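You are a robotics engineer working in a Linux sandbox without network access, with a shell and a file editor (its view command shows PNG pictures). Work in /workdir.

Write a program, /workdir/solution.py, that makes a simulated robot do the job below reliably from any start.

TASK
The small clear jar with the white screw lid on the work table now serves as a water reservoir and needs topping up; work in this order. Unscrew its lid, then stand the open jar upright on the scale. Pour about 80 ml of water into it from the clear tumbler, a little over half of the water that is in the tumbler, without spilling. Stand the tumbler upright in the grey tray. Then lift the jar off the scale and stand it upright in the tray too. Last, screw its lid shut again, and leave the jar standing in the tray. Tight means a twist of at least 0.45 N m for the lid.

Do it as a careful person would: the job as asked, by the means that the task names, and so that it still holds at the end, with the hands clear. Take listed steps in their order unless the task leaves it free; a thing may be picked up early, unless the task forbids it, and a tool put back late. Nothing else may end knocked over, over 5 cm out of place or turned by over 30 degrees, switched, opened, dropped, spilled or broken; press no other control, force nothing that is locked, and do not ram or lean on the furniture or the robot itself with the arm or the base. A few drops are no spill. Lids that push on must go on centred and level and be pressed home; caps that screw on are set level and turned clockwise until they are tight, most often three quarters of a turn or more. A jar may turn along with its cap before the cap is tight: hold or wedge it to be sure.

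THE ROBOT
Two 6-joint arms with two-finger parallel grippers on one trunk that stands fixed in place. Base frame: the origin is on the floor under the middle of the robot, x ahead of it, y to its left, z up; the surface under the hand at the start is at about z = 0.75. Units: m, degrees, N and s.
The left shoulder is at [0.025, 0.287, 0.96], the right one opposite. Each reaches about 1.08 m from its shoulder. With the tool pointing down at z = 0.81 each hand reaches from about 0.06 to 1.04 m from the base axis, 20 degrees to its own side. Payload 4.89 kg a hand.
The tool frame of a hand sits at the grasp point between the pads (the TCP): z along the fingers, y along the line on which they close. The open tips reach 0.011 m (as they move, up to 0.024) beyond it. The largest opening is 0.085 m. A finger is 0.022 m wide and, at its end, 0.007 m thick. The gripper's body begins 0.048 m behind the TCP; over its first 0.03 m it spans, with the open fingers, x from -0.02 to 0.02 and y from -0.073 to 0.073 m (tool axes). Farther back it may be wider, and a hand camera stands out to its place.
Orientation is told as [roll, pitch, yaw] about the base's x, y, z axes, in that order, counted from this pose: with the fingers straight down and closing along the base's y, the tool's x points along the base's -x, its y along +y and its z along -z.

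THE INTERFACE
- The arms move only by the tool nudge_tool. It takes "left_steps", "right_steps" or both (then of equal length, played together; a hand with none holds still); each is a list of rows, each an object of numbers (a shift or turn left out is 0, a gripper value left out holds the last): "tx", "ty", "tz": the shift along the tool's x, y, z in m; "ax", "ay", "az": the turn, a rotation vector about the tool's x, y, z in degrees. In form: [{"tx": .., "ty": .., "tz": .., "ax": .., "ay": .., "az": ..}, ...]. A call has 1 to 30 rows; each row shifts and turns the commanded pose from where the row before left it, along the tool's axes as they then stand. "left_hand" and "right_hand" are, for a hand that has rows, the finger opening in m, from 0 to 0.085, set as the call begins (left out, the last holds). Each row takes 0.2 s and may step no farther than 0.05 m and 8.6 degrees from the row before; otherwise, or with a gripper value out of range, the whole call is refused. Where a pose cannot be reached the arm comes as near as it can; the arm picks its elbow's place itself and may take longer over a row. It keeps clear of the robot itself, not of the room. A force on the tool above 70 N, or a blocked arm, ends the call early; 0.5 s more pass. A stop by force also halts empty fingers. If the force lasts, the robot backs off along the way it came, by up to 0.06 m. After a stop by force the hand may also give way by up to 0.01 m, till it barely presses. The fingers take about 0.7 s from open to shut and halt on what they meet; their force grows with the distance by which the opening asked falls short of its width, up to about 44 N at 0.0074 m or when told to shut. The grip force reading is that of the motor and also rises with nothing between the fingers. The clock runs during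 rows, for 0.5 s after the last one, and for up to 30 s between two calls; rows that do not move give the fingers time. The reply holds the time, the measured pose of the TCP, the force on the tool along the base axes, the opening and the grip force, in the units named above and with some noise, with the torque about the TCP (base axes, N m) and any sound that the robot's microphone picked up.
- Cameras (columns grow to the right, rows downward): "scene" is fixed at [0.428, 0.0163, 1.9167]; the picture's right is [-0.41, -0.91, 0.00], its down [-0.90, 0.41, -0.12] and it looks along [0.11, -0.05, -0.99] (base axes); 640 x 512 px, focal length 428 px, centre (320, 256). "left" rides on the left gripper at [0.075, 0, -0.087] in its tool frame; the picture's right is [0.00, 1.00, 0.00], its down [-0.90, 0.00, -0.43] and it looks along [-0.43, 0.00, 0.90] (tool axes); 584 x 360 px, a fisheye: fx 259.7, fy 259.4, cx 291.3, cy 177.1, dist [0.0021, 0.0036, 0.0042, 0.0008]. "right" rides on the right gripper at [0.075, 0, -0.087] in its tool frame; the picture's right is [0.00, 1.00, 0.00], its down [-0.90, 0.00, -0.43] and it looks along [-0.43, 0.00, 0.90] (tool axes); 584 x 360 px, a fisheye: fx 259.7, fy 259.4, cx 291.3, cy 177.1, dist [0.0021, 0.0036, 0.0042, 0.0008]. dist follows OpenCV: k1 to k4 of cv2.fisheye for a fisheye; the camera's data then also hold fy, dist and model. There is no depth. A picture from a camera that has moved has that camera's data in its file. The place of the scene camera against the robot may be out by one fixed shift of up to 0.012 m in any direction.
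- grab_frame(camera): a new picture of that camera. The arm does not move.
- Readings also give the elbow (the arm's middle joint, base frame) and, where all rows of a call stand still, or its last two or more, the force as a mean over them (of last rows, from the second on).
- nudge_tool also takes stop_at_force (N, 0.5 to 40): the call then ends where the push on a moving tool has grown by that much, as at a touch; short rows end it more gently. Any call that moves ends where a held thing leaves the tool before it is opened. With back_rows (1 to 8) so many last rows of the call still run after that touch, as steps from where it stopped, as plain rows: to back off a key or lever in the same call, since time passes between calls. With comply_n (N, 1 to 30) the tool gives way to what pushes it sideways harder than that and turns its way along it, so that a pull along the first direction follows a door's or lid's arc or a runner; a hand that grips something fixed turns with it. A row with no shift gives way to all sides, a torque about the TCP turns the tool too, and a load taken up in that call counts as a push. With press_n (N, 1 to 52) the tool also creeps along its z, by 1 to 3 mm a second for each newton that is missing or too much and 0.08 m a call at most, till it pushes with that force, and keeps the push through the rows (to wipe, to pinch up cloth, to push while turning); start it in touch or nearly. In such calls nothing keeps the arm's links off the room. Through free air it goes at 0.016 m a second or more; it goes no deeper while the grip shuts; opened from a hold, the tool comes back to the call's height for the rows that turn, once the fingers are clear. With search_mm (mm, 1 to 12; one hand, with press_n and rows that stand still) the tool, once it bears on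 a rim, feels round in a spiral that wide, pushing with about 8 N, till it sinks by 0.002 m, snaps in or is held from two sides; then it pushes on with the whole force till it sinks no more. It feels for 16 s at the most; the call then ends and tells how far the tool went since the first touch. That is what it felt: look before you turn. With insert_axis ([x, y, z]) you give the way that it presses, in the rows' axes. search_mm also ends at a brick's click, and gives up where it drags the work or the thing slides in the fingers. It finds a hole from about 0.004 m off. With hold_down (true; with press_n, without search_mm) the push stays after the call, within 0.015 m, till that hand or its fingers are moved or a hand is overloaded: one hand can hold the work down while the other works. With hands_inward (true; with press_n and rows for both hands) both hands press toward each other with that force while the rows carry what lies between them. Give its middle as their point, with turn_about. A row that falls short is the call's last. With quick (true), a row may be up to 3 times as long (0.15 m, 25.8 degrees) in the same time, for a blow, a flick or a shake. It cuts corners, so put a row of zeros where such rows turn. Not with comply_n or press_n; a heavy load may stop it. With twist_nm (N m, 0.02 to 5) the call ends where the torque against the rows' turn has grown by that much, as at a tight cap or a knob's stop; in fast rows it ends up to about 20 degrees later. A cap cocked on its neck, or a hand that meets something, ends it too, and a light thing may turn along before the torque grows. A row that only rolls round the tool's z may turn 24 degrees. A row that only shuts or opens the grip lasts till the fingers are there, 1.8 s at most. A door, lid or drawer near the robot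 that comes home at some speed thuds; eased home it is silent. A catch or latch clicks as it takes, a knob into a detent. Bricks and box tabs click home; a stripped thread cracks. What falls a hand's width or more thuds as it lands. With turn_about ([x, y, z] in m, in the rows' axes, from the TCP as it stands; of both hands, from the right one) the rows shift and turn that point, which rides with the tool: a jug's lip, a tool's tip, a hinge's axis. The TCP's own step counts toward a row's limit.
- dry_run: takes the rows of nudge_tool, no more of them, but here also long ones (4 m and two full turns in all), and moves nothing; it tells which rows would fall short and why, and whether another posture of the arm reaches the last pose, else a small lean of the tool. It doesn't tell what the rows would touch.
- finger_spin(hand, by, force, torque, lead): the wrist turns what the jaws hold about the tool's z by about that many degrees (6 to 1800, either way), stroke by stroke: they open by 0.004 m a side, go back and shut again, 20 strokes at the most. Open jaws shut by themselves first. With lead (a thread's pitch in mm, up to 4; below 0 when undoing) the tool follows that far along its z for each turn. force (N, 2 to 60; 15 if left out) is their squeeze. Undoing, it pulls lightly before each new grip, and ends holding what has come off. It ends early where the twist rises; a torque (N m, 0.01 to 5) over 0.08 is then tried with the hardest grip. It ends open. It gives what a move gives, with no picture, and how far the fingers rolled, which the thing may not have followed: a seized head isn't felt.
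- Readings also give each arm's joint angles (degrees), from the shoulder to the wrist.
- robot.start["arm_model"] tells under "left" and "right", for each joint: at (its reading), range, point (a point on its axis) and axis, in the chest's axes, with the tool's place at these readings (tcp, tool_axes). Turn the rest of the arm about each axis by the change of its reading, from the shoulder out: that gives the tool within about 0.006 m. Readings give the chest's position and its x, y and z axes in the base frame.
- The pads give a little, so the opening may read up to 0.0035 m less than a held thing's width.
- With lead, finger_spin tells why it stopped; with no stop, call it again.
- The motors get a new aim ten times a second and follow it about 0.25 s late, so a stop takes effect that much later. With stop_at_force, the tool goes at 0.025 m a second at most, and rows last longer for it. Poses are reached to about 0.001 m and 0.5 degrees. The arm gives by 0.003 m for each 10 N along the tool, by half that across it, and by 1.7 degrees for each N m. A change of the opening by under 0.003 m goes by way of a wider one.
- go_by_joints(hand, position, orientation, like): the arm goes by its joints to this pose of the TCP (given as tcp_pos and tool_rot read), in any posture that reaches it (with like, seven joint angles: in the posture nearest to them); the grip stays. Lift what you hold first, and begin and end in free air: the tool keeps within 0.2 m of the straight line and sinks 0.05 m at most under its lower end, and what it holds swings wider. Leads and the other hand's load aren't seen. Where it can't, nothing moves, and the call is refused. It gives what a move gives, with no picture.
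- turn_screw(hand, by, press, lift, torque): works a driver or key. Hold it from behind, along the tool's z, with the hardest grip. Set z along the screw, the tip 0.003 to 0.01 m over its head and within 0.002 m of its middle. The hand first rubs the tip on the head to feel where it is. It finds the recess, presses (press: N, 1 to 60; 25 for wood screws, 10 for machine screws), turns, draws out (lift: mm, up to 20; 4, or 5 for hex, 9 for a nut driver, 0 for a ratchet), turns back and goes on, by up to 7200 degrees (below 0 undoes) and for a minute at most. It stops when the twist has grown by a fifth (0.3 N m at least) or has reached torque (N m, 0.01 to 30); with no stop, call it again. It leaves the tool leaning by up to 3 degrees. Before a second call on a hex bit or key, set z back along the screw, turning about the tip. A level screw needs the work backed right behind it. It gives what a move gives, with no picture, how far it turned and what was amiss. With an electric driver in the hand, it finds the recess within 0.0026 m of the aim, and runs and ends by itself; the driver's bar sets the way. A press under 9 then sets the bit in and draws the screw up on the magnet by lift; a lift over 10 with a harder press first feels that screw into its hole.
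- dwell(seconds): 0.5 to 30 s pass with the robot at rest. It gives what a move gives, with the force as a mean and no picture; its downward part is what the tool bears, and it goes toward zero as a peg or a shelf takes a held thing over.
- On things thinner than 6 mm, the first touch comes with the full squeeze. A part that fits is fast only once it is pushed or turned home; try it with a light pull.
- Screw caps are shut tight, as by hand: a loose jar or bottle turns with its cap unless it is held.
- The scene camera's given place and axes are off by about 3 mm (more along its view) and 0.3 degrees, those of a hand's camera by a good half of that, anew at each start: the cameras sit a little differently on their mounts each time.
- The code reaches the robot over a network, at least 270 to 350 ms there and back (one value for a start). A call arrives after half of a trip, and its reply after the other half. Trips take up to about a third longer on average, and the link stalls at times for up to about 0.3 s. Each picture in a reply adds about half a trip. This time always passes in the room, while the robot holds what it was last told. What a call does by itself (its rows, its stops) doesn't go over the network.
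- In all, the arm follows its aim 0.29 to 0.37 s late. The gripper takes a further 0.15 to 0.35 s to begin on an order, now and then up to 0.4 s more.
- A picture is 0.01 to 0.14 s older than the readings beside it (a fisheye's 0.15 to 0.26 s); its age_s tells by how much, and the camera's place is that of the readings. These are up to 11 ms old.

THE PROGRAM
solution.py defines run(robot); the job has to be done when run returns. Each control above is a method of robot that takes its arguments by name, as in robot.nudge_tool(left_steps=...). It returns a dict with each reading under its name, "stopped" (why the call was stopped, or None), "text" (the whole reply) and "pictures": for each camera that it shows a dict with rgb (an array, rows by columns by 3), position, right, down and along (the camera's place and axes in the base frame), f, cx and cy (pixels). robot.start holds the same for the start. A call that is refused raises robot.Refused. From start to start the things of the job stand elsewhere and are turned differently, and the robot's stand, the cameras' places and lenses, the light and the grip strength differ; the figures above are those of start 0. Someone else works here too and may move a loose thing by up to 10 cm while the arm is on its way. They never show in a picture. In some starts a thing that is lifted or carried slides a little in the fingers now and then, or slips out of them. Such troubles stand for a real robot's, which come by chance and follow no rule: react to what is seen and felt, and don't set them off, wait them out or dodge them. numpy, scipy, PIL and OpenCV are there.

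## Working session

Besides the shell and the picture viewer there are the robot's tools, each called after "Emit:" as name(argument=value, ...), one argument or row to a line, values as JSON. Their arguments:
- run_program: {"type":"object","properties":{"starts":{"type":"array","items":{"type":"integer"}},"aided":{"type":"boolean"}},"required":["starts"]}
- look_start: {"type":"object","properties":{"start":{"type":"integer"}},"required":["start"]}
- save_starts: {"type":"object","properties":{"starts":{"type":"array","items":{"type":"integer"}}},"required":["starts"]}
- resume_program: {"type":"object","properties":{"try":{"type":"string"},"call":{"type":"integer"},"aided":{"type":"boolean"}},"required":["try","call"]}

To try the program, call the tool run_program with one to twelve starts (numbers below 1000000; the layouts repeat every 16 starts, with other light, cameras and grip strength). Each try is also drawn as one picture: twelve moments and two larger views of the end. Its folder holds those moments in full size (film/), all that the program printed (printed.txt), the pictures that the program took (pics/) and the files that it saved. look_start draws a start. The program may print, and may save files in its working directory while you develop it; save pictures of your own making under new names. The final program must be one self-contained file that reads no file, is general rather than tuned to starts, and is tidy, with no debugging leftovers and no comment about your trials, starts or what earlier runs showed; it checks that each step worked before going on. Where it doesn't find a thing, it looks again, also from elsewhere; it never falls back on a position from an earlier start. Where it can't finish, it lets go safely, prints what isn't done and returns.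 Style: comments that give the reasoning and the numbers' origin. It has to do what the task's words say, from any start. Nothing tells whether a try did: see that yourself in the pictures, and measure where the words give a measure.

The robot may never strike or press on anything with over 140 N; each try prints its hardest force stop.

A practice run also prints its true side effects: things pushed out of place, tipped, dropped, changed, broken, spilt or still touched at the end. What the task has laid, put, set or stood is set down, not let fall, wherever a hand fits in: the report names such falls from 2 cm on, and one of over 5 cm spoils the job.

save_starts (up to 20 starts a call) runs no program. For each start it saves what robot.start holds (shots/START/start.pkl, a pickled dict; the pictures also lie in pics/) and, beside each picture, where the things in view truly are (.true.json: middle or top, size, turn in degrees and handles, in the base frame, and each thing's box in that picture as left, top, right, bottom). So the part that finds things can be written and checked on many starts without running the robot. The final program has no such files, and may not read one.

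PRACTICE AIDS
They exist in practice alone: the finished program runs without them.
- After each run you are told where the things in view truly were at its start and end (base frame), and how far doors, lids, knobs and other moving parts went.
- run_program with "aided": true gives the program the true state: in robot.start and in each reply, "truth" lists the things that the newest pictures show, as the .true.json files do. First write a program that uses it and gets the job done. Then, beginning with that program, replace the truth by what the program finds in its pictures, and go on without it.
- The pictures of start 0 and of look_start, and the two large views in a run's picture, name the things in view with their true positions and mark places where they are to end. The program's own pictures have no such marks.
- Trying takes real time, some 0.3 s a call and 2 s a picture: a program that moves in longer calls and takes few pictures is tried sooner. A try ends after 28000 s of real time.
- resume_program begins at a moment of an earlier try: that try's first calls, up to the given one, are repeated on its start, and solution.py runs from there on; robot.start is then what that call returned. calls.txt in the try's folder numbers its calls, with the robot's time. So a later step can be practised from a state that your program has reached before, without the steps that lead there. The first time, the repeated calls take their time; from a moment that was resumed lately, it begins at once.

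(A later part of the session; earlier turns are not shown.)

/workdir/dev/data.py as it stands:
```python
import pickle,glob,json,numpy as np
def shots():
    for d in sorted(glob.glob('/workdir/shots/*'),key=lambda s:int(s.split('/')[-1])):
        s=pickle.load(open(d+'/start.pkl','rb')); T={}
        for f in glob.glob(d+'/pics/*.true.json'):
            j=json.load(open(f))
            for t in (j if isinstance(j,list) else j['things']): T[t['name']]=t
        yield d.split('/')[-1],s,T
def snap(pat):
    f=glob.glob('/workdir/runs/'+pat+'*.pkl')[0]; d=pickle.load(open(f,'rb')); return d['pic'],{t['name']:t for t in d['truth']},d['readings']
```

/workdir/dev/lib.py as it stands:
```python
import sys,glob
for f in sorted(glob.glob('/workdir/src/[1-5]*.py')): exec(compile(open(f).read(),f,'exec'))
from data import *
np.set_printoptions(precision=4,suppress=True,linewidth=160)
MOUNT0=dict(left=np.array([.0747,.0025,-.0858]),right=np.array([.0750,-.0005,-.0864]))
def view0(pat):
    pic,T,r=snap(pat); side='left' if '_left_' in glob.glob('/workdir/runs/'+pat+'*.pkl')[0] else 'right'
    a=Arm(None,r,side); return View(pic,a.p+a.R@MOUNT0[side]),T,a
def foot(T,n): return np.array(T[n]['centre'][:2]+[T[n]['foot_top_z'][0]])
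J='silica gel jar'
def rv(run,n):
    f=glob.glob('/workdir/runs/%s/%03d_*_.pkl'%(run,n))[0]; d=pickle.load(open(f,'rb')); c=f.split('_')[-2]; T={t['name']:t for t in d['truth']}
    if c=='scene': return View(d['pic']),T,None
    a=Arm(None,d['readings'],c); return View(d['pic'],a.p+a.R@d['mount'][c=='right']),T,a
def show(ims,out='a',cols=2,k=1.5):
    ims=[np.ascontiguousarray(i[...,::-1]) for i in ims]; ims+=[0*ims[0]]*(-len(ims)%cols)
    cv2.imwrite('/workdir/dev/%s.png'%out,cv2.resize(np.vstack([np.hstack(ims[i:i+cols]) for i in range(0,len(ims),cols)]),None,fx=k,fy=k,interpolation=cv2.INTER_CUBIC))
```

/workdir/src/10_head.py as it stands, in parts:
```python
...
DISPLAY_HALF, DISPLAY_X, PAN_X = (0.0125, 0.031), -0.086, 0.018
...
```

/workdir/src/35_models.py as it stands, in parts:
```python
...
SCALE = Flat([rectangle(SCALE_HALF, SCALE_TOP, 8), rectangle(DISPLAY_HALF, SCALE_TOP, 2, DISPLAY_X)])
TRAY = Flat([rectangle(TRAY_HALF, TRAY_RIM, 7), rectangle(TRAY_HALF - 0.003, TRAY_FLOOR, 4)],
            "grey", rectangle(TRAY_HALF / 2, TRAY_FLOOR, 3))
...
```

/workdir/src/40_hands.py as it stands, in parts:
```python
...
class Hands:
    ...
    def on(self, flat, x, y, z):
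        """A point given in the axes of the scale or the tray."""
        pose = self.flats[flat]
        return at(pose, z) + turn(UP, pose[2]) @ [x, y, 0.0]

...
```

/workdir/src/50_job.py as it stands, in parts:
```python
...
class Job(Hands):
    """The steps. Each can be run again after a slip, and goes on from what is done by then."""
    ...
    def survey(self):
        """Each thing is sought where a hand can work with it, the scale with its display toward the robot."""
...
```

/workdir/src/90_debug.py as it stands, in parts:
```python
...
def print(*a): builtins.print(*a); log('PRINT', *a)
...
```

```bash
cd /workdir; cat src/50_job.py
```

```text
# ----------------------------------------------------------------------------------------------------------------
# The job
# ----------------------------------------------------------------------------------------------------------------

WANTED, ENOUGH = 80, 72               # g of water: asked for, and within a tenth of that
BRIMMING, PER_DEGREE = 48.0, 4.8      # the tilt at which the water reaches the tumbler's lip; g for each degree more
READY = 42.0                          # the tilt at which the tumbler waits over the jar
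HOVER = 0.03                          # the lid comes and goes this far over its seat, 0.021 over the neck
TIGHT = 0.7                           # N m: well over the 0.45 asked for, and no more than the lid had at first


class Job(Hands):
    """The steps. Each can be run again after a slip, and goes on from what is done by then."""

    def __init__(self, robot):
        super().__init__(robot)
        self.bare = None                          # spots on the table with nothing on them
        self.lid_is_loose = False
        self.tare, self.brimming = None, BRIMMING

    def survey(self):
        """Each thing is sought where a hand can work with it, the scale with its display toward the robot."""
        pictures = self.robot.start["pictures"]
        views = [View(pictures["scene"])]
        for arm in self.arms:
            arm.mount = camera_mount(pictures[arm.side], arm.p, arm.R)
            views.append(View(pictures[arm.side], arm.p + arm.R @ arm.mount))
        self.bare = bare_spots(views, grid(np.arange(0.38, 0.63, 0.02), np.arange(-0.26, 0.35, 0.02)))
        ranges = [(0.5, 1.08), (-0.3, 0.35), (-90, 90)]
        tray = self.hunt("tray", TRAY.search, ranges, 0.012, 0.7, lambda pose: True, views)
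        scale = self.hunt("scale", SCALE.search, ranges, 0.012, 0.7, lambda pose: norm((pose - tray)[:2]) > 0.15, views)
        self.flats = {TRAY: np.r_[tray[:2], (tray[2] + 90) % 180 - 90], SCALE: scale}
        for thing in (self.jar, self.tumbler):
            self.hunt_for(thing, [(0.32, 0.8), (-0.55, 0.4)], views)

    def spots(self, home):
        """The bare spots that are a hand's width from all that stands on the table, the nearest to home first."""
        self.check_scene()
        feet = [at(xy, TABLE) for xy in self.bare if self.footing(xy)[2] == TABLE
                and all(norm(xy - t.place()[0][:2]) > 0.14 for t in self.loose() if t.arm.held is not t)]
        return sorted(feet, key=lambda foot: norm(foot[:2] - home))

    def take_for_work(self, thing, home, will_do):
        """Take a vessel so that will_do(foot, R). If it stands too close to the robot or to another thing for that,
        first move it to a bare spot near home."""
        self.take(thing)
        if will_do(thing.foot, thing.arm.R):
            return
        for foot in self.spots(home)[:60:3]:
            R = self.best_grip(thing, foot)
            if R is not None and any(will_do(foot, self.best_grip(thing, foot, slant)) for slant in thing.slants[:-1]):
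                self.stand(thing, lambda _: foot, R)
                if thing.has_slid() or not will_do(thing.foot, thing.arm.R):
                    self.release(thing)
                    self.take(thing)
                return
        raise Trouble(f"there is no room to work with the {thing.name}")

    # ---- the lid ----

    def strokes(self, foot, obstacles):
        """How the left hand can turn the lid of a jar at foot: the lean and the two end azimuths of its longest
        stroke, a degree of lean counting as 0.7 of stroke. The stroke's length comes first in the result."""
        best = -np.inf, None
        for lean in self.lid.slants:
            first = None
            for azimuth in Lid.azimuths:
                R = from_above(azimuth, lean)
                p = self.lid.grip_point(foot + LID_LOOSE * UP, R)
                shape, lifted = self.left.shape(p, R, 0.074, bend=16), self.left.shape(p + HOVER * UP, R, bend=5)
                free = shape is not None and lifted is not None and gap(shape, obstacles) > 0
                first = None if not free else azimuth if first is None else first
                if first is not None and azimuth - first >= 30 and azimuth - first - 0.7 * lean > best[0]:
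                    best = azimuth - first - 0.7 * lean, (lean, first, azimuth)
        return best

    def strokes_if(self, foot, R):
        """The same, were the right hand to hold the jar at foot with the axes R."""
        shape = None if R is None else self.right.shape(self.jar.grip_point(foot, R), R, self.jar.width)
        if shape is None:
            return -np.inf, None
        return self.strokes(foot, np.vstack([placed(shape, np.zeros(3), margin=0.009),
                                             self.tumbler.balls(*self.tumbler.place(), 0.008)]))

    def planned_strokes(self):
        plan = self.strokes(self.jar.place()[0], self.tall(self.left, self.jar))[1]
        if plan is None:
            raise Trouble("the left hand has no room to turn the lid")
        return plan

    def grip_lid(self, bottom, R):
        """Shut the left hand, which is open round the lid or over it, on the lid that is on the jar."""
        p = self.lid.grip_point(bottom, R)
        if norm(p - self.left.p) > 0.005:
            self.left.move(p, R, step=0.012)
        self.left.settle(p, R)
        if not self.close_on(self.lid, bottom):
            raise Trouble("the fingers did not find the lid on the jar")

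    def next_stroke(self, azimuth, lean):
        """Let go of the lid, swing round it to this azimuth and take it again."""
        bottom, self.left.held = self.lid.place()[0], None
        self.left.grip(0.073)
        p, R = self.left.p, self.left.R
        back = azimuth - self.azimuth()
        self.left.follow(lambda s: (p, turn(UP, s * back) @ R), spin=8.4)
        self.grip_lid(at(self.jar.place()[0], bottom[2]), from_above(azimuth, lean))

    def azimuth(self):
        """That of the left hand while it works from above."""
        return (bearing(self.left.R[:, 1]) + 120) % 360 - 210

    def lid_on_jar(self):
        """Where the right hand's camera sees the lid's lower edge on the jar, or None if the jar is open. The lid
        scores over 0.4, the bare neck under 0.15."""
        view, top = self.right.look(), self.jar.place()[0] + 0.112 * UP
        ranges = near(top[:2], 0.012) + [(top[2] - 0.009, top[2] + 0.009)]
        score, bottom = search(view, partial(LID.rate, view), ranges, (0.0015,) * 3, top)[0]
        return bottom if score > 0.22 else None

    def reach_for_lid(self, bottom, R):
        self.lid.foot = None
        self.travel(self.left, self.lid.grip_point(bottom, R) + HOVER * UP, R)
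        self.grip_lid(bottom, R)

    def undo(self, lean, low, high):
        """Turn the held lid anticlockwise till a light pull takes it off the held jar."""
        left, turned = self.left, 0
        # The thread is three quarters of a turn long; three turns allow for fingers that slide on the lid.
        while turned < 1080:
            self.lid_is_loose |= turned > 300
            if self.lid_is_loose:
                before = left.p
                if not left.touch(0.008 * UP, force=7, step=0.002):
                    left.move(before + HOVER * UP, step=0.008)
                    return
                left.move(before)
            if self.azimuth() > low + 5:
                self.next_stroke(low, lean)
            # It breaks away within 15 degrees, and is given time for that.
            gently = 0 if turned else 15
            left.follow(left.screw(self.jar.place()[0], gently), spin=2.5)
            left.follow(left.screw(self.jar.place()[0], high - low - gently), spin=8.4)
            turned += high - low
        raise Trouble("the lid does not come off")

    def open_jar(self):
        """Unscrew the lid and lay it on a bare spot on the left, out of the way of the right arm."""
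        if not self.lid_is_loose:
            if self.left.p[1] < 0.3:
                self.make_way(self.left)
            self.take_for_work(self.jar, (0.55, -0.1), lambda foot, R: self.strokes_if(foot, R)[0] >= 100)
        bottom = self.lid_on_jar()
        if bottom is None and not self.lid_is_loose:
            raise Slipped(self.jar)
        if bottom is not None:
            lean, low, high = self.planned_strokes()
            self.lid.slant = lean
            self.reach_for_lid(bottom, from_above(low, lean))
            self.undo(lean, low, high)
        self.jar.model = OPEN_JAR
        if self.left.held:
            plans = ((foot, self.best_grip(self.lid, foot)) for foot in self.spots((0.48, 0.2)))
            foot, R = next((plan for plan in plans if plan[1] is not None), (None, None))
            self.put(self.lid, lambda _: foot, R)
        elif not self.sight(self.lid, self.left.look()):
            self.hunt_for(self.lid, near(self.lid.foot[:2], 0.3))

    # ---- the water ----

    def jar_to_scale(self):
        self.take_posture(self.left, True)
        self.take(self.jar)
        pan = self.on(SCALE, PAN_X, 0, SCALE_TOP)
        self.put(self.jar, lambda _: pan, self.best_grip(self.jar, pan))

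    def weigh(self):
        """Read the scale with the right hand's camera, from the right, where the left hand never comes. None if
        it can be read from none of three places."""
        pose = np.r_[self.on(SCALE, DISPLAY_X, 0, 0)[:2], self.flats[SCALE][2]]
        for azimuth, dip in ((50, 20), (35, 30), (65, 30)):
            p, R = at(pose, SCALE_TOP + 0.047) - 0.04 * heading(azimuth), from_side(azimuth, dip)
            if norm(self.right.p - p) > 0.005:
                if not self.way(self.right, p, R):
                    continue
                self.travel(self.right, p, R)
            grams = read_display(self.right.look(), pose)
            if grams is not None:
                return grams
        return None

    def pouring_pose(self, azimuth, tilt, past=-0.004, over=None):
        """The left hand's pose with the tumbler tilted, and its lip past the middle of the jar's mouth and over it.
        It tilts 50 degrees to the right of the fingers, which keeps the wrist off the table and the camera off the
        jar. The stream carries up to 0.02 forward, so the lip stays a little short of the middle, and it is as low
        as lets the wall clear the neck by 6 mm."""
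        if over is None:
            over = 0.006 + (NECK_R + past) / np.tan(np.radians(tilt))
        toward = heading(azimuth - 50)
        p, R = self.tumbler.carried_to(-TUMBLER_H * UP - TUMBLER_R * toward, from_side(azimuth, self.tumbler.slant))
        tip = turn(np.cross(UP, toward), tilt)
        return self.jar.foot + (JAR_H + over) * UP + past * toward + tip @ p, tip @ R

    def tilting(self, azimuth):
        """The path from upright beside the jar to ready over it."""
        return lambda s: self.pouring_pose(azimuth, READY * s, -0.055 + 0.051 * s ** 1.5, 0.05 - 0.018 * s ** 3)

    def dip(self, azimuth, grams):
        """Tip the tumbler and bring it back so that about grams run out. A trickle clings to the glass and a gush
        shoots past the jar, so the flow is started and cut briskly and held at about 50 g a second between: 2 degrees
        a row, with the tilt 5.7 degrees ahead of what has run out. The least that goes over cleanly is 10 g."""
        def ramp(a, b, step):
            return np.linspace(a, b, 1 + int(np.ceil(abs(b - a) / step)))[1:]
        knee = self.brimming + 8
        peak = max(knee, self.brimming + 5.7 + grams / PER_DEGREE)
        tilts = np.r_[ramp(READY, knee, 7.5), ramp(knee, peak, 2.1), ramp(peak, READY, 8)]
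        self.brimming = peak - 5.7
        self.left.play(rows_through([(self.left.p, self.left.R)] + [self.pouring_pose(azimuth, t) for t in tilts]))

    def fill(self, azimuth, grams, width):
        """Dip the tumbler, which is ready over the jar, till the scale has gained enough; it now shows grams. The
        first dip is meant to give all of it. Tells if the tumbler stayed put in the fingers, which had this width:
        it is tapered, so sliding down by 6 mm parts them by 0.5 mm."""
        for _ in range(3):
            if self.left.width > width + 0.0005:
                return False
            if self.brimming == BRIMMING:
                self.tare = grams
                self.dip(azimuth, WANTED)
            # With less than half of it in the jar the water has gone astray, and more would only follow it.
            elif None not in (grams, self.tare) and WANTED / 2 < grams - self.tare < ENOUGH:
                self.dip(azimuth, min(WANTED - (grams - self.tare), 25))
            else:
                break
            grams = self.weigh()
        print("The scale could not be read; the water was measured by the tilt alone." if None in (grams, self.tare)
              else f"Poured {grams - self.tare} ml of {WANTED}.")
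        return True

    def pour(self):
        left, tumbler = self.left, self.tumbler
        self.make_way(self.right)
        self.take_for_work(tumbler, (0.52, 0.12), lambda foot, R: R is not None and dip_of(R) < 20)
        self.check_scene()
        azimuth = next((a for a in (-35, -45, -25, -55, -15) if all(
            left.shape(*pose) is not None for pose in (self.tilting(a)(0), self.pouring_pose(a, 78)))), None)
        if azimuth is None:
            raise Trouble("the left hand cannot pour into the jar where it stands")
        beside = at(self.jar.foot - 0.14 * heading(azimuth - 50), CARRY), from_side(azimuth, tumbler.slant)
        self.carry(tumbler, *beside)
        grams = self.weigh()
        if not self.sight(self.jar, self.right.look()) or self.jar.foot[2] != SCALE_TOP:
            self.jar_to_scale()
            grams = self.weigh()
        if self.check_seat(tumbler) and not tumbler.has_slid():
            tilting, width = self.tilting(azimuth), left.width
            try:
                left.follow(straight(left.p, left.R, *tilting(0)), tilting, step=0.015, spin=5)
                left.settle(*tilting(1), 0.0015)
                if self.fill(azimuth, grams, width):
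                    return
            finally:
                left.follow(straight(left.p, left.R, *tilting(1)), lambda s: tilting(1 - s),
                            straight(*tilting(0), *tumbler.carried_to(*beside)), step=0.015, spin=5)
        # It has slid, and is put back to be taken anew: here it might come down on the edge of the scale.
        self.make_way(self.right)
        self.stand(tumbler, lambda _: tumbler.foot, self.best_grip(tumbler, tumbler.foot))
        raise Slipped(tumbler)

    # ---- the tray ----

    def sight_tray(self, view):
        score, pose = TRAY.search(view, near(self.flats[TRAY], 0.018), 0.003)[0]
        if score > 0.22:
            self.flats[TRAY] = pose

    def in_tray(self, across, along, misses):
        """A place in the tray; each time that a vessel comes down on the rim, it lies farther in."""
        return self.on(TRAY, across + 0.008 * misses, along - np.sign(along) * 0.005 * misses, TRAY_FLOOR)

    def tumbler_to_tray(self):
        """It goes to the tray's left end, 0.013 from the rim, which leaves most room for the work on the jar."""
        self.take(self.tumbler)
        self.check_scene()
        where = partial(self.in_tray, -0.02, 0.072)
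        self.sight_tray(self.put(self.tumbler, where, self.best_grip(self.tumbler, where(0)), self.sight_tray))

    def jar_to_tray(self):
        """It goes along the tray's near side, 0.010 from the rim, to where the left hand gets the longest strokes.
        Only if the right arm reaches none of these places does it go closely into the corner."""
        self.take_posture(self.left, False)
        self.check_scene()
        self.take(self.jar, self.jar.slants[:2])
        plans = []
        for across, along, penalty in ((-0.031, -0.035, 0), (-0.031, -0.055, 0), (-0.031, -0.075, 0),
                                       (-0.037, -0.082, 360)):
            where = partial(self.in_tray, across, along)
            for R in self.grips(self.jar, where(0), self.jar.slant, (30, 33, 36, 40, 45)):
                plans.append((self.strokes_if(where(0), R)[0] - penalty, where, R))
        _, where, R = max(plans, key=lambda plan: plan[0], default=(0, None, None))
        self.put(self.jar, where, R, leave=False)

    def lay_lid_on(self, R):
        """Bring the held lid down over the neck. It drops on only within 1.5 mm; off that it stays on the rim,
        9 mm higher, and the hand then feels round for the neck."""
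        left, lid = self.left, self.lid
        for _ in range(3):
            self.carry(lid, self.jar.place()[0] + (LID_LOOSE + HOVER) * UP, R)
            self.check_seat(lid)
            self.check_seat(self.jar)
            foot, axis = self.jar.place()
            over = lid.carried_to(foot + (JAR_H + 0.004) * axis, R)
            left.move(*over, step=0.01)
            left.settle(*over, 0.0006)
            if left.touch(-0.02 * UP, force=4):
                # Fingertips that have come to reach below the lid's edge would clamp the jar's neck as well.
                if lid.has_slid(0.005):
                    raise Slipped(lid)
                if lid.place()[0][2] - self.jar.foot[2] > LID_LOOSE + 0.003:
                    left.play([{}], press_n=8, search_mm=4, insert_axis=(-UP @ left.R).tolist())
                if lid.place()[0][2] - self.jar.foot[2] < LID_LOOSE + 0.003:
                    return
            left.move(left.p + 0.02 * UP, step=0.008)
        raise Trouble("the lid does not go over the neck")

    def tighten(self, lean, low, high):
        """Turn the lid clockwise, briskly till the twist rises, then by degrees: from there it grows by 0.03 N m a
        degree. Tells if it got tight."""
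        left, turned, near_end = self.left, 0, False
        while turned < 720:
            start, centre = self.azimuth(), self.jar.place()[0]
            if start - low < 8:
                self.next_stroke(high, lean)
                continue
            if near_end:
                left.follow(left.screw(centre, -np.clip((TIGHT + 0.05 - left.twist) / 0.04, 3, 8)), spin=3)
                if left.twist > TIGHT - 0.05:
                    return True
                near_end = left.twist > 0.1
            else:
                near_end = left.follow(left.screw(centre, low - start), spin=6, twist_nm=0.25) is not None
            turned += max(start - self.azimuth(), 20)
        return False

    def shut_jar(self):
        """A lid that has gone on askew gets stiff while it still sits high; it is then undone and laid on anew."""
        left, lid, jar = self.left, self.lid, self.jar
        lean, low, high = self.planned_strokes()
        R, bottom = from_above(high, lean), self.lid_on_jar()
        if bottom is None:
            if lid.place()[0] is None:
                self.hunt_for(lid, near(jar.foot[:2], 0.3))
            self.take(lid, [lean])
        self.take(jar)
        for again in range(3):
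            if bottom is not None:
                self.reach_for_lid(bottom, R)
            if again:
                self.undo(lean, low, high)
            if again or bottom is None or bottom[2] - jar.foot[2] > LID_LOOSE + 0.003:
                self.lay_lid_on(R)
            tight = self.tighten(lean, low, high)
            left.held, lid.foot = None, None
            left.grip(0.076)
            left.move(left.p + HOVER * UP, step=0.012)
            self.make_way(left)
            bottom = self.lid_on_jar()
            if bottom is None:
                raise Slipped(lid)
            if tight and bottom[2] - jar.foot[2] < (LID_SHUT + LID_LOOSE) / 2:
                jar.model = SHUT_JAR
                return
        raise Trouble("the lid does not get tight")

    def leave_jar(self):
        self.release(self.jar)
        if not self.sight(self.jar, self.right.look()) or self.jar.foot[2] != TRAY_FLOOR:
            raise Trouble("the jar does not stand in the tray")
        self.make_way(self.right)

    # ---- the whole ----

    def attempt(self, step):
        for _ in range(10):
            try:
                return step()
            except Slipped as slip:
                print(f"The {slip.args[0].name} slipped; taking it again.")
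                self.lower_and_release(slip.args[0])
        raise Trouble("things keep slipping from the fingers")

    def run(self):
        steps = {"find the things": self.survey, "unscrew the lid": self.open_jar,
                 "stand the jar on the scale": self.jar_to_scale, "pour the water": self.pour,
                 "stand the tumbler in the tray": self.tumbler_to_tray, "stand the jar in the tray": self.jar_to_tray,
                 "screw the lid shut": self.shut_jar, "leave the jar in the tray": self.leave_jar}
        for k, step in enumerate(steps.values()):
            try:
                self.attempt(step)
            except (Trouble, self.robot.Refused) as trouble:
                print(f"Stopped: {trouble}. Not done: {', '.join(list(steps)[k:])}.")
                for arm in self.arms:
                    if arm.held:
                        self.lower_and_release(arm.held)
                return
        print("Done.")


def run(robot):
    Job(robot).run()
```

```bash
cd /workdir; cat src/90_debug.py; cat dev/mock.py dev/gen.py dev/mk.sh dev/c.sh; ls runs
```

```text
# ---- development only ----
import pickle, json, time
np.set_printoptions(precision=4, suppress=True, linewidth=200)
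DBG = dict(n=0, t=0.0, job=None)
def _r(v, k=4):
    return None if v is None else np.round(np.asarray(v, float), k).tolist()
import builtins
def log(*a):
    with open('log.txt', 'a') as f: builtins.print(f"[{DBG['n']:3d} {DBG['t']:5.1f}]", *a, file=f)
def print(*a): builtins.print(*a); log('PRINT', *a)
class Spy:
    def __init__(s, robot): s._r = robot; s.start = robot.start; s.Refused = robot.Refused
    def __getattr__(s, name):
        def f(**kw):
            r = getattr(s._r, name)(**kw); DBG['n'] += 1; DBG['t'] = r.get('time', DBG['t'])
            if name == 'grab_frame':
                c = kw['camera']; j = DBG['job']
                pickle.dump(dict(pic=r['pictures'][c], readings=dict(j.left.readings, pictures=None), truth=r.get('truth', []), mount=[a.mount for a in j.arms]), open(f"{DBG['n']:03d}_{c}_.pkl", 'wb'))
                log('PIC', c)
            else:
                for k in ('left', 'right'):
                    if k + '_steps' in kw or kw.get('hand') == k:
                        o = {a: b for a, b in kw.items() if a not in (k + '_steps', 'position', 'orientation', 'like', 'insert_axis', 'hand')}
                        log(' ', k[0].upper(), len(kw.get(k + '_steps', [])), o or '', 'p', _r(r[k + '_tcp_pos']), 'w', r[k + '_width'], 'F', r[k + '_contact_force'], 'Tz', r[k + '_ft_torque'][2], ('STOP ' + str(r['stopped'])[:70]) if r['stopped'] else '', r.get('sound') or '')
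                if 'search_mm' in kw: log(r['text'][:300])
                if name == 'dwell': log('dwell', {k: v for k, v in r.items() if 'force' in k and 'grip' not in k})
            return r
        return f
def _wrap(cls, name, show):
    old = getattr(cls, name)
    def new(s, *a, **k):
        t = time.process_time(); r = old(s, *a, **k); log(name, show(s, a, r), 'cpu %.1f' % (time.process_time() - t)); return r
    setattr(cls, name, new)
_wrap(Round, 'search_held', lambda s, a, r: (round(r[0], 2), 'foot', _r(r[1]), 'shift', _r(r[1] - a[1]), 'lean', _r(np.degrees(r[2][:2]), 1)))
_rs = Round.search
def _search(s, *a, **k):
    r = _rs(s, *a, **k); DBG.setdefault('fits', []).append((round(r[0][0], 2), _r(r[0][1]))); return r
Round.search = _search
def _fits():
    return DBG.pop('fits', [])[-4:]
_wrap(Hands, 'sight', lambda s, a, r: (a[0].name, r, _r(a[0].foot), _fits()[-2:]))
_wrap(Hands, 'hunt', lambda s, a, r: (a[0], _r(r), _fits() and ''))
_wrap(Hands, 'check_scene', lambda s, a, r: ([_r(v) for v in s.flats.values()], _fits()))
_wrap(Job, 'lid_on_jar', lambda s, a, r: (_r(r), 'jar', _r(s.jar.place()[0])))
_wrap(Hands, 'choose_grip', lambda s, a, r: (a[0].name, a[0].slant, round(bearing(r[:, 1]) - 90)))
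_wrap(Job, 'weigh', lambda s, a, r: r)
_wrap(Job, 'planned_strokes', lambda s, a, r: r)
_wrap(Job, 'sight_tray', lambda s, a, r: _r(s.flats[TRAY]))
_wrap(Job, 'lay_lid_on', lambda s, a, r: _r(s.lid.place()[0] - s.jar.place()[0]))
_wrap(Job, 'tighten', lambda s, a, r: r)
MODELS = dict(SHUT_JAR=SHUT_JAR, OPEN_JAR=OPEN_JAR, TUMBLER=TUMBLER, LID=LID)
def dump_state(j):
    d = dict(n=DBG['n'], flats=[_r(j.flats[f], 5) for f in (TRAY, SCALE)] if j.flats else None, mounts=[_r(a.mount, 5) for a in j.arms], bare=_r(j.bare),
             things={t.name: dict(foot=_r(t.foot, 5), seat=_r(t.seat, 5), held=t.arm.held is t, slant=t.slant, model=[k for k, v in MODELS.items() if v is t.model][0]) for t in (j.jar, j.tumbler, j.lid)},
             other={k: (v.item() if isinstance(v, np.generic) else v) for k, v in vars(j).items() if v is None or isinstance(v, (bool, int, float, np.generic)) and k != 'bare'})
    json.dump(d, open(f"state_{DBG['n']:03d}.json", 'w'))
def load_state(j, d):
    A = lambda v: None if v is None else np.array(v)
    DBG['n'] = d['n']; j.flats = {TRAY: A(d['flats'][0]), SCALE: A(d['flats'][1])}; j.bare = A(d['bare'])
    for a, m in zip(j.arms, d['mounts']): a.mount = A(m)
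    for t in (j.jar, j.tumbler, j.lid):
        e = d['things'][t.name]; t.foot = A(e['foot']); t.seat = None if e['seat'] is None else tuple(A(e['seat'])); t.model = MODELS[e['model']]; t.slant = e['slant']
        if e['held']: t.arm.held = t
    vars(j).update(d['other'])
RESUME = None
_attempt = Job.attempt
def attempt(s, step):
    global RESUME
    if RESUME:
        if step.__name__ != RESUME[0]: return
        load_state(s, RESUME[1]); RESUME = None
    log('=====', step.__name__); dump_state(s)
    if step.__name__ == DBG.get('stop'): raise Trouble('asked to stop')
    return _attempt(s, step)
Job.attempt = attempt
def run(robot):
    DBG['job'] = Job(Spy(robot)); DBG['job'].run(); log('end')
from lib import *
import lib,time,traceback
class Refused(Exception): pass
class Fake:
    Refused=Refused
    def __init__(s,start,T,rng,move,slip):
        s.start=start; s.r={k:v for k,v in start.items() if k!='pictures'}; s.rng=rng; s.t=0; s.calls=0; s.pics=0
        s.A={k:Arm(None,s.r,k) for k in('left','right')}
        s.pose={k:(a.p,a.R) for k,a in s.A.items()}; s.flip=dict(left=False,right=False)
        s.foot=dict(jar=at(T[J]['centre'],TABLE),tumbler=at(T['tumbler']['centre'],TABLE)); s.foot['lid']=s.foot['jar']+LID_SHUT*UP
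        t=T['print tray']; s.tray=np.r_[t['top'][:2],(t['yaw']+180)%180-90]; s.scale=np.r_[T['kitchen scale pan']['top'][:2],0]-[.018,0,0]
        s.held=dict(left=None,right=None); s.thread=265; s.on=True; s.toMove=set(move); s.slip=slip; s.worst={}; s.events=[]; s.poured=0; s.high=0
    def floor(s,n,f):
        if n=='lid' and norm((f-s.foot['jar'])[:2])<.02: return s.foot['jar'][2]+LID_LOOSE-PITCH*max(s.thread,0)/360
        return s.job.footing(f)[2]
    def pub(s,k):
        p,R=s.pose[k]; s.r[k+'_tcp_pos']=list(p); s.r[k+'_tool_rot']=list(Rotation.from_matrix(R@POINTING_DOWN).as_euler('xyz',degrees=True))
        q=s.A[k].solve(p,R,s.flip[k])
        if q is None or (q[0]<RANGES[:,0]).any() or (q[0]>RANGES[:,1]).any(): raise RuntimeError('unreachable %s %s %s'%(k,p,q and q[0]))
        s.r[k+'_joint angles']=list(np.insert(q[0],2,0))
    def note(s,w,g):
        if g<s.worst.get(w,(9,))[0]: s.worst[w]=(round(g*1000),s.job.step)
    def check(s,k):
        sh={j:a.present_shape() for j,a in s.A.items()}
        s.note('arms',gap(sh['left'],sh['right'])) if True else 0
        M=dict(jar=(JAR_R,JAR_H),tumbler=(TUMBLER_R,TUMBLER_H),lid=(LID_R,LID_H))
        B={n:placed(upright_balls(*M[n]),f) for n,f in s.foot.items()}
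        for n in B:
            if norm((s.foot[n]-s.pose[k][0])[:2])>.069 and not(n=='jar' and s.held[k]=='tumbler' and s.job.step=='pour'):
                g=gap(sh[k],B[n])
                if g*1000<s.worst.get(n,(9e9,))[0]: s.worst[n]=(round(g*1000),s.job.step)
        if s.held[k] in('jar','tumbler') and s.job.step!='pour': s.high=max(s.high,s.foot[s.held[k]][2]-TABLE)
    def note(s,w,g):
        if g*1000<s.worst.get(w,(9e9,))[0]: s.worst[w]=(round(g*1000),s.job.step)
    def nudge_tool(s,stop_at_force=None,twist_nm=None,**kw):
        k='left' if 'left_steps' in kw else 'right'; rows=kw[k+'_steps']; stopped=None; s.calls+=1; s.t+=.85
        assert 1<=len(rows)<=30,len(rows)
        if k+'_hand' in kw:
            w=kw[k+'_hand']; s.t+=.9; s.held[k]=None
            if w==0:
                for t in(s.job.jar,s.job.tumbler,s.job.lid):
                    if t.arm.side==k and norm(t.grip_point(s.foot[t.name],s.pose[k][1])-s.pose[k][0])<.006:
                        w=t.width; s.held[k]=t.name; s.rel=getattr(s,'rel',{}); s.rel[k]=(s.foot[t.name]-s.pose[k][0])@s.pose[k][1]
            s.r[k+'_width']=w
        for r in rows:
            d=np.array([r.get(c,0) for c in('tx','ty','tz')]); a=np.array([r.get(c,0) for c in('ax','ay','az')])
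            assert norm(d)<=.05 and norm(a)<=8.6,(norm(d),norm(a))
            s.t+=max(.2,norm(d)/.025 if stop_at_force else 0)
            p,R=s.pose[k]; s.pose[k]=p+R@d,R@turn(a,1); n=s.held[k]
            if n:
                f=s.pose[k][0]+s.pose[k][1]@s.rel[k]
                if n=='lid' and s.on:
                    s.thread-=(R@a)[2]
                    if s.thread>0 and (R@d)[2]>0 and stop_at_force: s.pose[k]=p,R; stopped='pull'; break
                    if f[2]>s.foot['jar'][2]+.116:
                        assert s.thread<=0,'lid torn off'; s.on=False
                    tw=max(0,(s.thread-243)*.03) if (R@a)[2]<0 else 0; s.r[k+'_ft_torque']=[0,0,tw]
                    if twist_nm and tw>twist_nm: stopped='twist'
                elif f[2]<s.floor(n,f)-.0005:
                    assert stop_at_force,'rammed %s %s'%(n,f)
                    s.pose[k]=s.pose[k][0]+(s.floor(n,f)-f[2])*UP,s.pose[k][1]; f[2]=s.floor(n,f); stopped='touch'
                    if n=='lid' and f[2]>.85: s.on=True; s.thread=0
                if n=='jar' and s.on: s.foot['lid']=s.foot['lid']+f-s.foot['jar']
                s.foot[n]=f
                if n=='tumbler' and s.job.tumbler.seat and (s.pose[k][1]@s.job.tumbler.seat[1])[2]<.45: s.poured=79
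                if s.slip and getattr(s.job,n).seat and .02<f[2]-s.floor(n,f)<.05 and s.rng.random()<.02 and not s.poured==-1 and (s.pose[k][1]@getattr(s.job,n).seat[1])[2]>.99:
                    s.slip-=1; dz=(s.floor(n,f)-f[2])*UP; s.foot[n]=f+dz; s.held[k]=None; s.r[k+'_width']=0.; stopped='left'; s.events.append('slip %s@%s'%(n,s.job.step))
                    if n=='jar' and s.on: s.foot['lid']=s.foot['lid']+dz
                    if n=='lid' and s.foot[n][2]>.85: s.on=True; s.thread=0
            for m in list(s.toMove):
                if norm(s.pose[k][0]-s.foot[m]-.05*UP)<s.trig and k==('right' if m=='jar' else 'left') and s.flip[k]:
                    for _ in range(100):
                        f=s.foot[m]+s.rng.uniform(.04,.1)*heading(s.rng.uniform(0,360)); o=s.foot['jar' if m!='jar' else 'tumbler']
                        if f[0]>.345 and f[1]<s.scale[1]+.25 and norm(f-o)>.11 and norm(f-s.foot['lid'])>.09 and (np.abs((f-s.scale)[:2])>SCALE_HALF+.045).any() and gap(s.A[k].present_shape(),placed(upright_balls(.04,.12),f))>.01:
                            if m=='jar': s.foot['lid']=s.foot['lid']+f-s.foot[m]
                            s.foot[m]=f; s.events.append('moved %s %s'%(m,np.round(f[:2],2))); break
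                    s.toMove.remove(m)
            s.pub(k); s.check(k)
            if stopped: break
        s.pub(k); return dict(s.r,stopped=stopped)
    def go_by_joints(s,hand,position,orientation,like):
        s.t+=4.3; s.calls+=1; s.flip[hand]=like[5]<0; s.pose[hand]=np.array(position),Rotation.from_euler('xyz',orientation,degrees=True).as_matrix()@POINTING_DOWN; s.pub(hand); return dict(s.r,stopped=None)
    def dwell(s,seconds):
        s.t+=1.9; s.calls+=1
        for k in ('left','right'):
            n=s.held[k]; s.r[k+'_mean force']=[0,0,-2.0 if n and s.foot[n][2]>s.floor(n,s.foot[n])+.001 else 0]
        return dict(s.r,stopped=None)
    def grab_frame(s,camera): s.t+=1.1; s.pics+=1; return dict(pictures={camera:None})
class MJ(Job):
    step=''
    def attempt(s,step): s.step=step.__name__; t=s.robot.t; Job.attempt(s,step); s.times.append(round(s.robot.t-t))
    def survey(s):
        F=s.robot; s.flats={TRAY:F.tray,SCALE:F.scale}; s.jar.foot=F.foot['jar'].copy(); s.tumbler.foot=F.foot['tumbler'].copy(); s.bare=s.B; F.t+=8
        for a in s.arms: a.mount=np.zeros(3)
    def sight(s,t,v):
        f=s.robot.foot[t.name]; ok=norm(f-t.foot)<.125 and f[2]<.8
        if ok: t.foot=s.footing(f)
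        return ok
    def hunt_for(s,t,r,v=None):
        if s.robot.foot[t.name][2]>.8: raise Trouble('hunt')
        t.foot=s.footing(s.robot.foot[t.name]); s.robot.events.append('hunt')
    def check_scene(s): s.robot.t+=2;s.robot.pics+=1
    def check_seat(s,t): t.arm.look(); return True
    def sight_tray(s,v): pass
    def lid_on_jar(s): s.right.look(); return s.robot.foot['lid'].copy() if s.robot.on else None
    def choose_grip(s,t,sl):
        R=Job.choose_grip(s,t,sl); s.plans.append(t.name[0]+str(t.slant)); return R
    def planned_strokes(s,*a):
        r=Job.planned_strokes(s,*a); s.plans.append(r); return r
lib.View=lambda *a:None
BARE=pickle.load(open('bare.pkl','rb'))
def one(n,st,T,seed,move,slip):
    rng=np.random.default_rng(seed); F=Fake(st,T,rng,move,slip); F.trig=rng.uniform(.15,.3); j=MJ(F); F.job=j; j.B=BARE[n]; j.times=[]; j.plans=[]
    lib.read_display=lambda v,p:184+F.poured; out=[]; lib.print=lambda *a:out.append(' '.join(map(str,a)))
    t=time.time()
    try: j.run()
    except Exception as e: out.append('EXC '+j.step+' '+traceback.format_exc()[-250:])
    out=[o for o in out if not o.startswith('Poured 79')]
    print(n.rjust(2),seed,'%3.0fs'%F.t,j.times,'cpu %.0f'%(time.time()-t),F.calls,F.pics,'high %.2f'%F.high,j.plans,{k:v for k,v in F.worst.items() if v[0]<6},F.events,out,flush=True)
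if __name__=='__main__':
    mode=sys.argv[1]; part=int(sys.argv[2])
    for n,st,T in shots():
        if (int(n)%2==part and len(sys.argv)<5 and (int(n)<16 or mode!='plain')) or n in sys.argv[4:]:
            one(n,st,T,int(sys.argv[3])*100+int(n),['jar','tumbler'] if 'move' in mode else [],2 if 'slip' in mode else 0)
from mock import *
import mock
S=list(shots())[:16]
CL=[((.688,-.407),.09,.03),((.66,-.52),.06,.04),((.64,-.182),.02,.02),((.66,-.13),.02,.02),((.688,-.175),.02,.02),((.7,.26),.05,.025),((.71,.06),.109,.084),((.835,-.14),.04,.06)]
def free(p,m): return all(norm(np.maximum(np.abs(np.array(p)-c)-[a,b],0))>m for c,a,b in CL)
def layout(seed):
    r=np.random.default_rng(seed); o=r.choice([-.05,0,.05],2)
    while 1:
        j=r.uniform([.35,-.47],[.68,.08]); t=r.uniform([.34,-.05],[.62,.32])
        if norm(j-t)>.115 and free(j,.048) and free(t,.05) and j[0]+o[0]>.35 and t[0]+o[0]>.345 and (j-t)[1]<0.02: break
    y=np.r_[r.uniform([.93,.07],[.96,.24]),r.uniform(-12,12)]
    T={J:dict(centre=list(j+o)),'tumbler':dict(centre=list(t+o)),'print tray':dict(top=list(y[:2]+o),yaw=y[2]-90),'kitchen scale pan':dict(top=list(o+[.728,.06]))}
    g=grid(np.arange(.38,.63,.02),np.arange(-.26,.35,.02))
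    B=np.array([p for p in g if free(p-o,.062) and norm(p-o-j)>.115 and norm(p-o-t)>.11 and p[0]-o[0]>.375 and p[1]-o[1]<.31])
    return T,B,(o,j+o,t+o,np.r_[y[:2]+o,y[2]])
if __name__=='__main__':
    for seed in (range(int(sys.argv[2]),int(sys.argv[3])) if sys.argv[2]!='l' else map(int,sys.argv[3:])):
        T,B,d=layout(seed); mock.BARE[str(seed)]=B
        print(seed,*[np.round(v,2).tolist() for v in d],end=' :: ')
        one(str(seed),S[seed%16][1],T,seed,['jar','tumbler'] if 'move' in sys.argv[1] else [],2 if 'slip' in sys.argv[1] else 0)
export OMP_NUM_THREADS=1; cd /workdir/dev; python mock.py $1 0 $2 > o0.txt 2>&1 & python mock.py $1 1 $2 > o1.txt 2>&1; wait; cat o0.txt o1.txt | sort -n
f=$(ls -d /workdir/runs/$1*/ | head -1); g=$f/log.txt; [ -f $g ] || g=$f/printed.txt
sed -n "/^\[ *$2 /,/^\[ *$3 /p" $g | grep -v "PIC" | sed 's/cpu.*//; s/STOP stopped in/STOP/; s/(left hand)//; s/(right hand)//; s/the force on the tool changed by as mu.*/force/' | cut -c1-${4:-170}
002_start0
003_start0
004_start0
005_start0
006_start0
007_start0
008_start0
009_start0
010_start0
012_start1
012_start13
013_start1
014_start13
015_start13
016_start13
017_start13
018_start1
019_start1
019_start10
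019_start11
019_start12
019_start15
019_start2
019_start3
019_start4
019_start5
019_start6
019_start7
019_start9
020_start4
021_start11
021_start13
021_start14
021_start15
021_start16
021_start17
021_start18
021_start3
021_start4
021_start6
021_start7
021_start8
022_start3
023_start3
024_start3
025_start10804
025_start11928
025_start13051
025_start1600
025_start2721
025_start3842
025_start4965
025_start5209
025_start6330
025_start7452
025_start8573
025_start9695
```

```bash
cd /workdir/dev; cat > sv.py <<'E'
from lib import *
import time
part=int(sys.argv[1])
class R:
    def __init__(s,st): s.start=st
    def grab_frame(s,camera): raise RuntimeError('needs another look')
for k,(n,st,T) in enumerate(shots()):
    if int(n)<1000 or k%2!=part: continue
    j=Job(R(st)); t0=time.time()
    j.travel=lambda *a,**k:(_ for _ in ()).throw(RuntimeError('needs travel'))
    try: j.survey()
    except Exception as e: print(n,'EXC',repr(e),j.flats,j.jar.foot,flush=True); continue
    t=T['print tray']; tr=np.r_[t['top'][:2],(t['yaw']+180)%180-90]
    pan=np.array(T['kitchen scale pan']['top'][:2])
    print(n,'tray',np.round((j.flats[TRAY]-tr)*[1000,1000,1]),'pan',np.round((j.on(SCALE,PAN_X,0,0)[:2]-pan)*1000),round(j.flats[SCALE][2]),'jar',np.round((j.jar.foot[:2]-T[J]['centre'][:2])*1000),'tum',np.round((j.tumbler.foot[:2]-T['tumbler']['centre'][:2])*1000),'bare',len(j.bare),np.round(j.left.mount*1000,1),np.round(j.right.mount*1000,1),'%.0fs'%(time.time()-t0),flush=True)
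E
export OMP_NUM_THREADS=1; nproc; python sv.py 0 > o0.txt 2>&1 & OMP_NUM_THREADS=1 python sv.py 1 > o1.txt 2>&1; wait; cat o0.txt o1.txt | sort -n
```

```text
1
20000 EXC RuntimeError('needs travel') {<lib.Flat object at 0x7f6d3ef56710>: array([0.934 , 0.1359, 3.075 ]), <lib.Flat object at 0x7f6d3ef565d0>: array([0.7088, 0.062 , 0.075 ])} [ 0.5054 -0.4264  0.75  ]
20001 tray [-2.  1. -0.] pan [1. 3.] 0 jar [-2. -5.] tum [2. 2.] bare 176 [ 75.7   0.7 -92.6] [ 74.7  -0.2 -82.7] 11s
20002 EXC RuntimeError('needs travel') {<lib.Flat object at 0x7f6d3ef56710>: array([ 0.9306,  0.1313, -0.225 ]), <lib.Flat object at 0x7f6d3ef565d0>: array([0.7103, 0.013 , 0.3   ])} None
20003 tray [-4.  2.  1.] pan [-0. -1.] 1 jar [0. 0.] tum [-0.  3.] bare 164 [ 75.3   0.1 -87.3] [ 75.1  -2.  -88.3] 11s
20004 tray [-2. -0.  0.] pan [ 0. -1.] 0 jar [-0. -1.] tum [0. 2.] bare 132 [ 74.4   3.3 -87.5] [ 74.9   0.6 -85.9] 11s
20005 EXC RuntimeError('needs travel') {<lib.Flat object at 0x7f45a92e2710>: array([0.934 , 0.1691, 0.45  ]), <lib.Flat object at 0x7f45a92e25d0>: array([0.7103, 0.0588, 0.225 ])} None
20006 tray [-2.  2.  0.] pan [-1.  1.] 0 jar [-3.  0.] tum [ 1. -0.] bare 173 [ 76.2   0.5 -90.2] [ 78.7  -1.3 -89.4] 11s
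20007 tray [-3.  2.  0.] pan [-0.  0.] 0 jar [-2. -2.] tum [ 1. -2.] bare 233 [ 74.    1.1 -88.1] [ 75.9   1.2 -86. ] 12s
20008 tray [4. 5. 1.] pan [-1.  1.] 1 jar [-1. -1.] tum [-1. -0.] bare 181 [ 76.5   0.8 -87.9] [ 73.5  -1.  -88.5] 12s
20009 tray [10. -8.  0.] pan [-0.  1.] 0 jar [ 0. -0.] tum [ 3. -1.] bare 138 [ 78.3   0.1 -91. ] [ 77.2   1.  -93.1] 11s
20010 tray [ 1. -0.  1.] pan [ 1. -1.] 0 jar [-2. -1.] tum [ 1. -1.] bare 169 [ 76.3   1.9 -91.2] [ 74.3   1.3 -89.3] 11s
20011 tray [-3.  2.  1.] pan [-3.  3.] 0 jar [-1. -1.] tum [-2. -0.] bare 213 [ 78.6  -0.4 -90.4] [ 77.1   0.7 -88.2] 11s
20012 EXC RuntimeError('needs travel') {<lib.Flat object at 0x7f6d3ef56710>: array([0.9321, 0.1819, 0.525 ]), <lib.Flat object at 0x7f6d3ef565d0>: array([ 0.7073,  0.0626, -0.3   ])} [ 0.3996 -0.3226  0.75  ]
20013 tray [-1.  4.  0.] pan [0. 2.] 0 jar [-1.  1.] tum [-2.  2.] bare 133 [ 73.    0.5 -86.4] [ 75.9  -0.4 -88.1] 11s
20014 tray [-4.  3.  0.] pan [-1.  0.] 0 jar [-1. -1.] tum [ 2. -1.] bare 225 [ 75.4   0.3 -86.9] [ 74.8  -0.5 -87.9] 10s
20015 tray [-2.  1. -0.] pan [-1. -1.] 0 jar [-1.  2.] tum [3. 1.] bare 169 [ 74.2  -0.3 -84.4] [ 73.7   2.2 -86.2] 11s
31016 tray [-2.  3.  1.] pan [-1.  1.] 0 jar [-1. -1.] tum [ 0. -0.] bare 206 [ 74.9  -0.8 -89.1] [ 73.4  -0.3 -87.8] 11s
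31017 tray [ 8. -5.  1.] pan [-2. -2.] -1 jar [-1. -1.] tum [-0. -2.] bare 144 [ 74.8   0.6 -87.1] [ 75.8  -2.  -88.8] 11s
31018 tray [11.  7. -0.] pan [-1. -0.] 0 jar [7. 8.] tum [1. 2.] bare 184 [ 74.7   0.6 -85.3] [ 74.2  -0.2 -86.3] 12s
31019 tray [-5.  4.  0.] pan [-2.  2.] 0 jar [-0. -1.] tum [-4. -0.] bare 233 [ 74.8   0.9 -87.6] [ 79.2  -0.2 -92.9] 11s
31020 tray [-2. -1.  0.] pan [-1. -1.] 0 jar [-2. -0.] tum [ 0. -1.] bare 220 [ 76.5   1.7 -89.2] [ 76.2   0.3 -85.8] 11s
31021 tray [-4.  2.  0.] pan [-1.  2.] 0 jar [-0.  0.] tum [1. 1.] bare 136 [ 74.9  -0.3 -88.8] [ 74.5  -0.6 -85.6] 11s
31022 tray [-5.  1.  0.] pan [-1.  2.] 0 jar [-2.  1.] tum [0. 3.] bare 223 [ 75.3   0.5 -89.7] [ 75.7   0.8 -86.2] 11s
31023 tray [-3.  2.  0.] pan [-1. -1.] 0 jar [-1. -0.] tum [-0. -0.] bare 169 [ 77.2  -0.  -89.3] [ 75.5   0.6 -88.9] 11s
31024 tray [-3.  1. -0.] pan [-3.  1.] 0 jar [-4.  4.] tum [2. 1.] bare 203 [ 76.2   2.4 -88.7] [ 74.2   1.2 -83.6] 11s
31025 tray [-2.  2.  0.] pan [-0. -0.] 0 jar [-1. -1.] tum [ 1. -2.] bare 181 [ 75.3   1.2 -86.3] [ 76.2   0.3 -86.9] 11s
31026 tray [-1. -0.  0.] pan [ 0. -1.] -1 jar [-0. -1.] tum [ 1. -2.] bare 153 [ 74.    0.9 -85.8] [ 75.3   0.8 -89.6] 12s
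31027 tray [-1.  2.  1.] pan [-2. -0.] 0 jar [0. 0.] tum [ 2. -1.] bare 173 [ 74.   -0.6 -85.8] [ 75.2   0.1 -87.9] 12s
31028 tray [8. 3. 0.] pan [-1. -1.] 0 jar [-2. -1.] tum [0. 3.] bare 117 [ 74.2   1.4 -86.1] [ 76.5   0.1 -87.1] 10s
31029 tray [-2.  2.  0.] pan [4. 2.] 0 jar [ 1. -0.] tum [-1.  1.] bare 180 [ 77.1  -1.3 -88.9] [ 76.    1.3 -85.4] 12s
31030 tray [-1. -0.  0.] pan [-0.  0.] 1 jar [-0. -1.] tum [1. 1.] bare 198 [ 76.6  -1.3 -89.5] [ 76.9   0.2 -87.3] 11s
31031 tray [-1.  1.  0.] pan [0. 1.] 0 jar [-1. -0.] tum [2. 1.] bare 222 [ 75.9  -0.2 -91.9] [ 76.5  -1.1 -86.2] 11s
42032 tray [-1.  3. -0.] pan [2. 2.] 0 jar [-1.  0.] tum [2. 2.] bare 206 [ 73.6  -1.3 -85. ] [ 76.2   0.1 -89.6] 10s
42033 tray [-3.  1. -0.] pan [-2.  0.] 1 jar [-1. -1.] tum [ 0. -1.] bare 186 [ 74.9  -0.9 -88.5] [ 73.8   0.3 -88. ] 9s
42034 EXC RuntimeError('needs travel') {<lib.Flat object at 0x7f6d3ef56710>: array([0.9339, 0.1313, 0.075 ]), <lib.Flat object at 0x7f6d3ef565d0>: array([0.7096, 0.0131, 0.225 ])} None
42035 tray [-2.  1.  1.] pan [-2. -1.] 0 jar [0. 1.] tum [-0.  1.] bare 172 [ 77.    0.2 -89.6] [ 76.2  -1.3 -88.6] 10s
42036 tray [1. 1. 0.] pan [-3.  0.] 0 jar [-2.  0.] tum [-1.  3.] bare 124 [ 77.   -2.2 -87.6] [ 75.1   0.2 -88.6] 10s
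42037 tray [-3.  3. -0.] pan [-5. -1.] 0 jar [ 1. -1.] tum [-3.  3.] bare 194 [ 76.6  -0.5 -88.1] [ 75.6  -0.3 -87.1] 12s
42038 tray [-1.  3.  0.] pan [ 8. -3.] 0 jar [-1. -1.] tum [0. 2.] bare 178 [ 77.8  -0.4 -86.7] [ 74.9   1.9 -86.3] 12s
42039 tray [-2. -1.  1.] pan [1. 4.] 0 jar [-1.  1.] tum [1. 1.] bare 237 [ 76.4   0.7 -87.6] [ 76.8  -0.6 -88. ] 11s
42040 tray [12.  4.  0.] pan [-1.  0.] 1 jar [-0.  0.] tum [1. 0.] bare 183 [ 76.5   1.6 -86.6] [ 76.8  -1.9 -89.6] 11s
42041 tray [2. 1. 0.] pan [-0.  1.] 1 jar [-1.  1.] tum [1. 1.] bare 141 [ 75.6  -0.5 -86.6] [ 75.5  -1.2 -87.2] 10s
42042 tray [ 0.  1. -1.] pan [-1.  2.] 1 jar [-0.  0.] tum [1. 1.] bare 168 [ 76.4   0.7 -86.6] [ 74.7   0.4 -85.8] 13s
42043 tray [-4.  4.  0.] pan [-1.  2.] 1 jar [-1. -2.] tum [-4. -1.] bare 217 [ 74.5  -1.2 -87.2] [ 74.7   0.1 -87.8] 12s
42044 EXC RuntimeError('needs travel') {<lib.Flat object at 0x7f6d3ef56710>: array([0.936 , 0.1816, 0.375 ]), <lib.Flat object at 0x7f6d3ef565d0>: array([ 0.7109,  0.062 , -0.375 ])} [ 0.3988 -0.3221  0.75  ]
42045 tray [-8. -6.  0.] pan [-3.  0.] 1 jar [-2.  0.] tum [-1. -0.] bare 155 [ 76.4  -1.  -90.2] [ 75.9  -1.3 -89.8] 11s
42046 tray [-2. -0.  0.] pan [-1.  2.] 0 jar [-2.  0.] tum [-1. -1.] bare 203 [ 75.3   1.2 -87.9] [ 73.6   0.8 -87.2] 12s
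42047 tray [3. 2. 0.] pan [3. 1.] 0 jar [-7. -6.] tum [1. 0.] bare 183 [ 76.   -1.1 -87.2] [ 75.9  -0.2 -87.5] 11s
53048 tray [-3.  3.  1.] pan [-2.  1.] 1 jar [0. 3.] tum [1. 1.] bare 171 [ 74.9  -0.3 -87.9] [ 76.3   1.1 -89.4] 12s
53049 tray [-3. -1.  1.] pan [1. 2.] 0 jar [-1.  0.] tum [ 1. -1.] bare 137 [ 74.6   1.4 -86.9] [ 75.7   0.4 -89.4] 11s
53050 tray [-3.  2. -0.] pan [-2.  1.] 0 jar [ 1. -0.] tum [-1.  3.] bare 175 [ 76.5  -1.  -87. ] [ 75.8  -0.6 -88.9] 12s
53051 EXC RuntimeError('needs travel') {<lib.Flat object at 0x7f45a92e2710>: array([ 0.9369,  0.1941, -0.3   ]), <lib.Flat object at 0x7f45a92e25d0>: array([0.7096, 0.0605, 0.3   ])} None
53052 EXC RuntimeError('needs travel') {<lib.Flat object at 0x7f6d3ef56710>: array([0.933 , 0.1815, 0.15  ]), <lib.Flat object at 0x7f6d3ef565d0>: array([0.709 , 0.0606, 0.15  ])} [ 0.3985 -0.3204  0.75  ]
53053 tray [-2.  2.  0.] pan [-2. -0.] 0 jar [-1.  0.] tum [-0. -1.] bare 132 [ 75.7   1.  -85.1] [ 74.9   1.2 -88.7] 11s
53054 tray [-1.  5.  1.] pan [-2.  1.] 0 jar [-1. -0.] tum [-1.  3.] bare 219 [ 74.8   0.8 -86.6] [ 76.7   1.1 -84.8] 11s
53055 tray [-3.  3.  1.] pan [-3. -0.] 0 jar [-1.  0.] tum [-1.  2.] bare 175 [ 74.4   1.3 -86.8] [ 76.1  -2.3 -92. ] 12s
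53056 EXC RuntimeError('needs travel') {<lib.Flat object at 0x7f6d3ef56710>: array([0.9338, 0.1374, 3.75  ]), <lib.Flat object at 0x7f6d3ef565d0>: array([0.7075, 0.0614, 0.15  ])} [ 0.5082 -0.4272  0.75  ]
53057 tray [-0.  1.  0.] pan [0. 5.] 0 jar [2. 2.] tum [0. 0.] bare 178 [ 76.    0.2 -92.2] [ 75.1  -1.  -88.6] 12s
53058 tray [-4.  2.  0.] pan [-1.  1.] 0 jar [-1. -1.] tum [ 1. -1.] bare 148 [ 73.6  -0.7 -87.6] [ 75.2   0.2 -88.7] 11s
53059 tray [-4.  1.  0.] pan [-1.  3.] 0 jar [-1.  2.] tum [-0.  4.] bare 153 [ 77.9   2.6 -89.9] [ 75.5   1.1 -87.4] 12s
```

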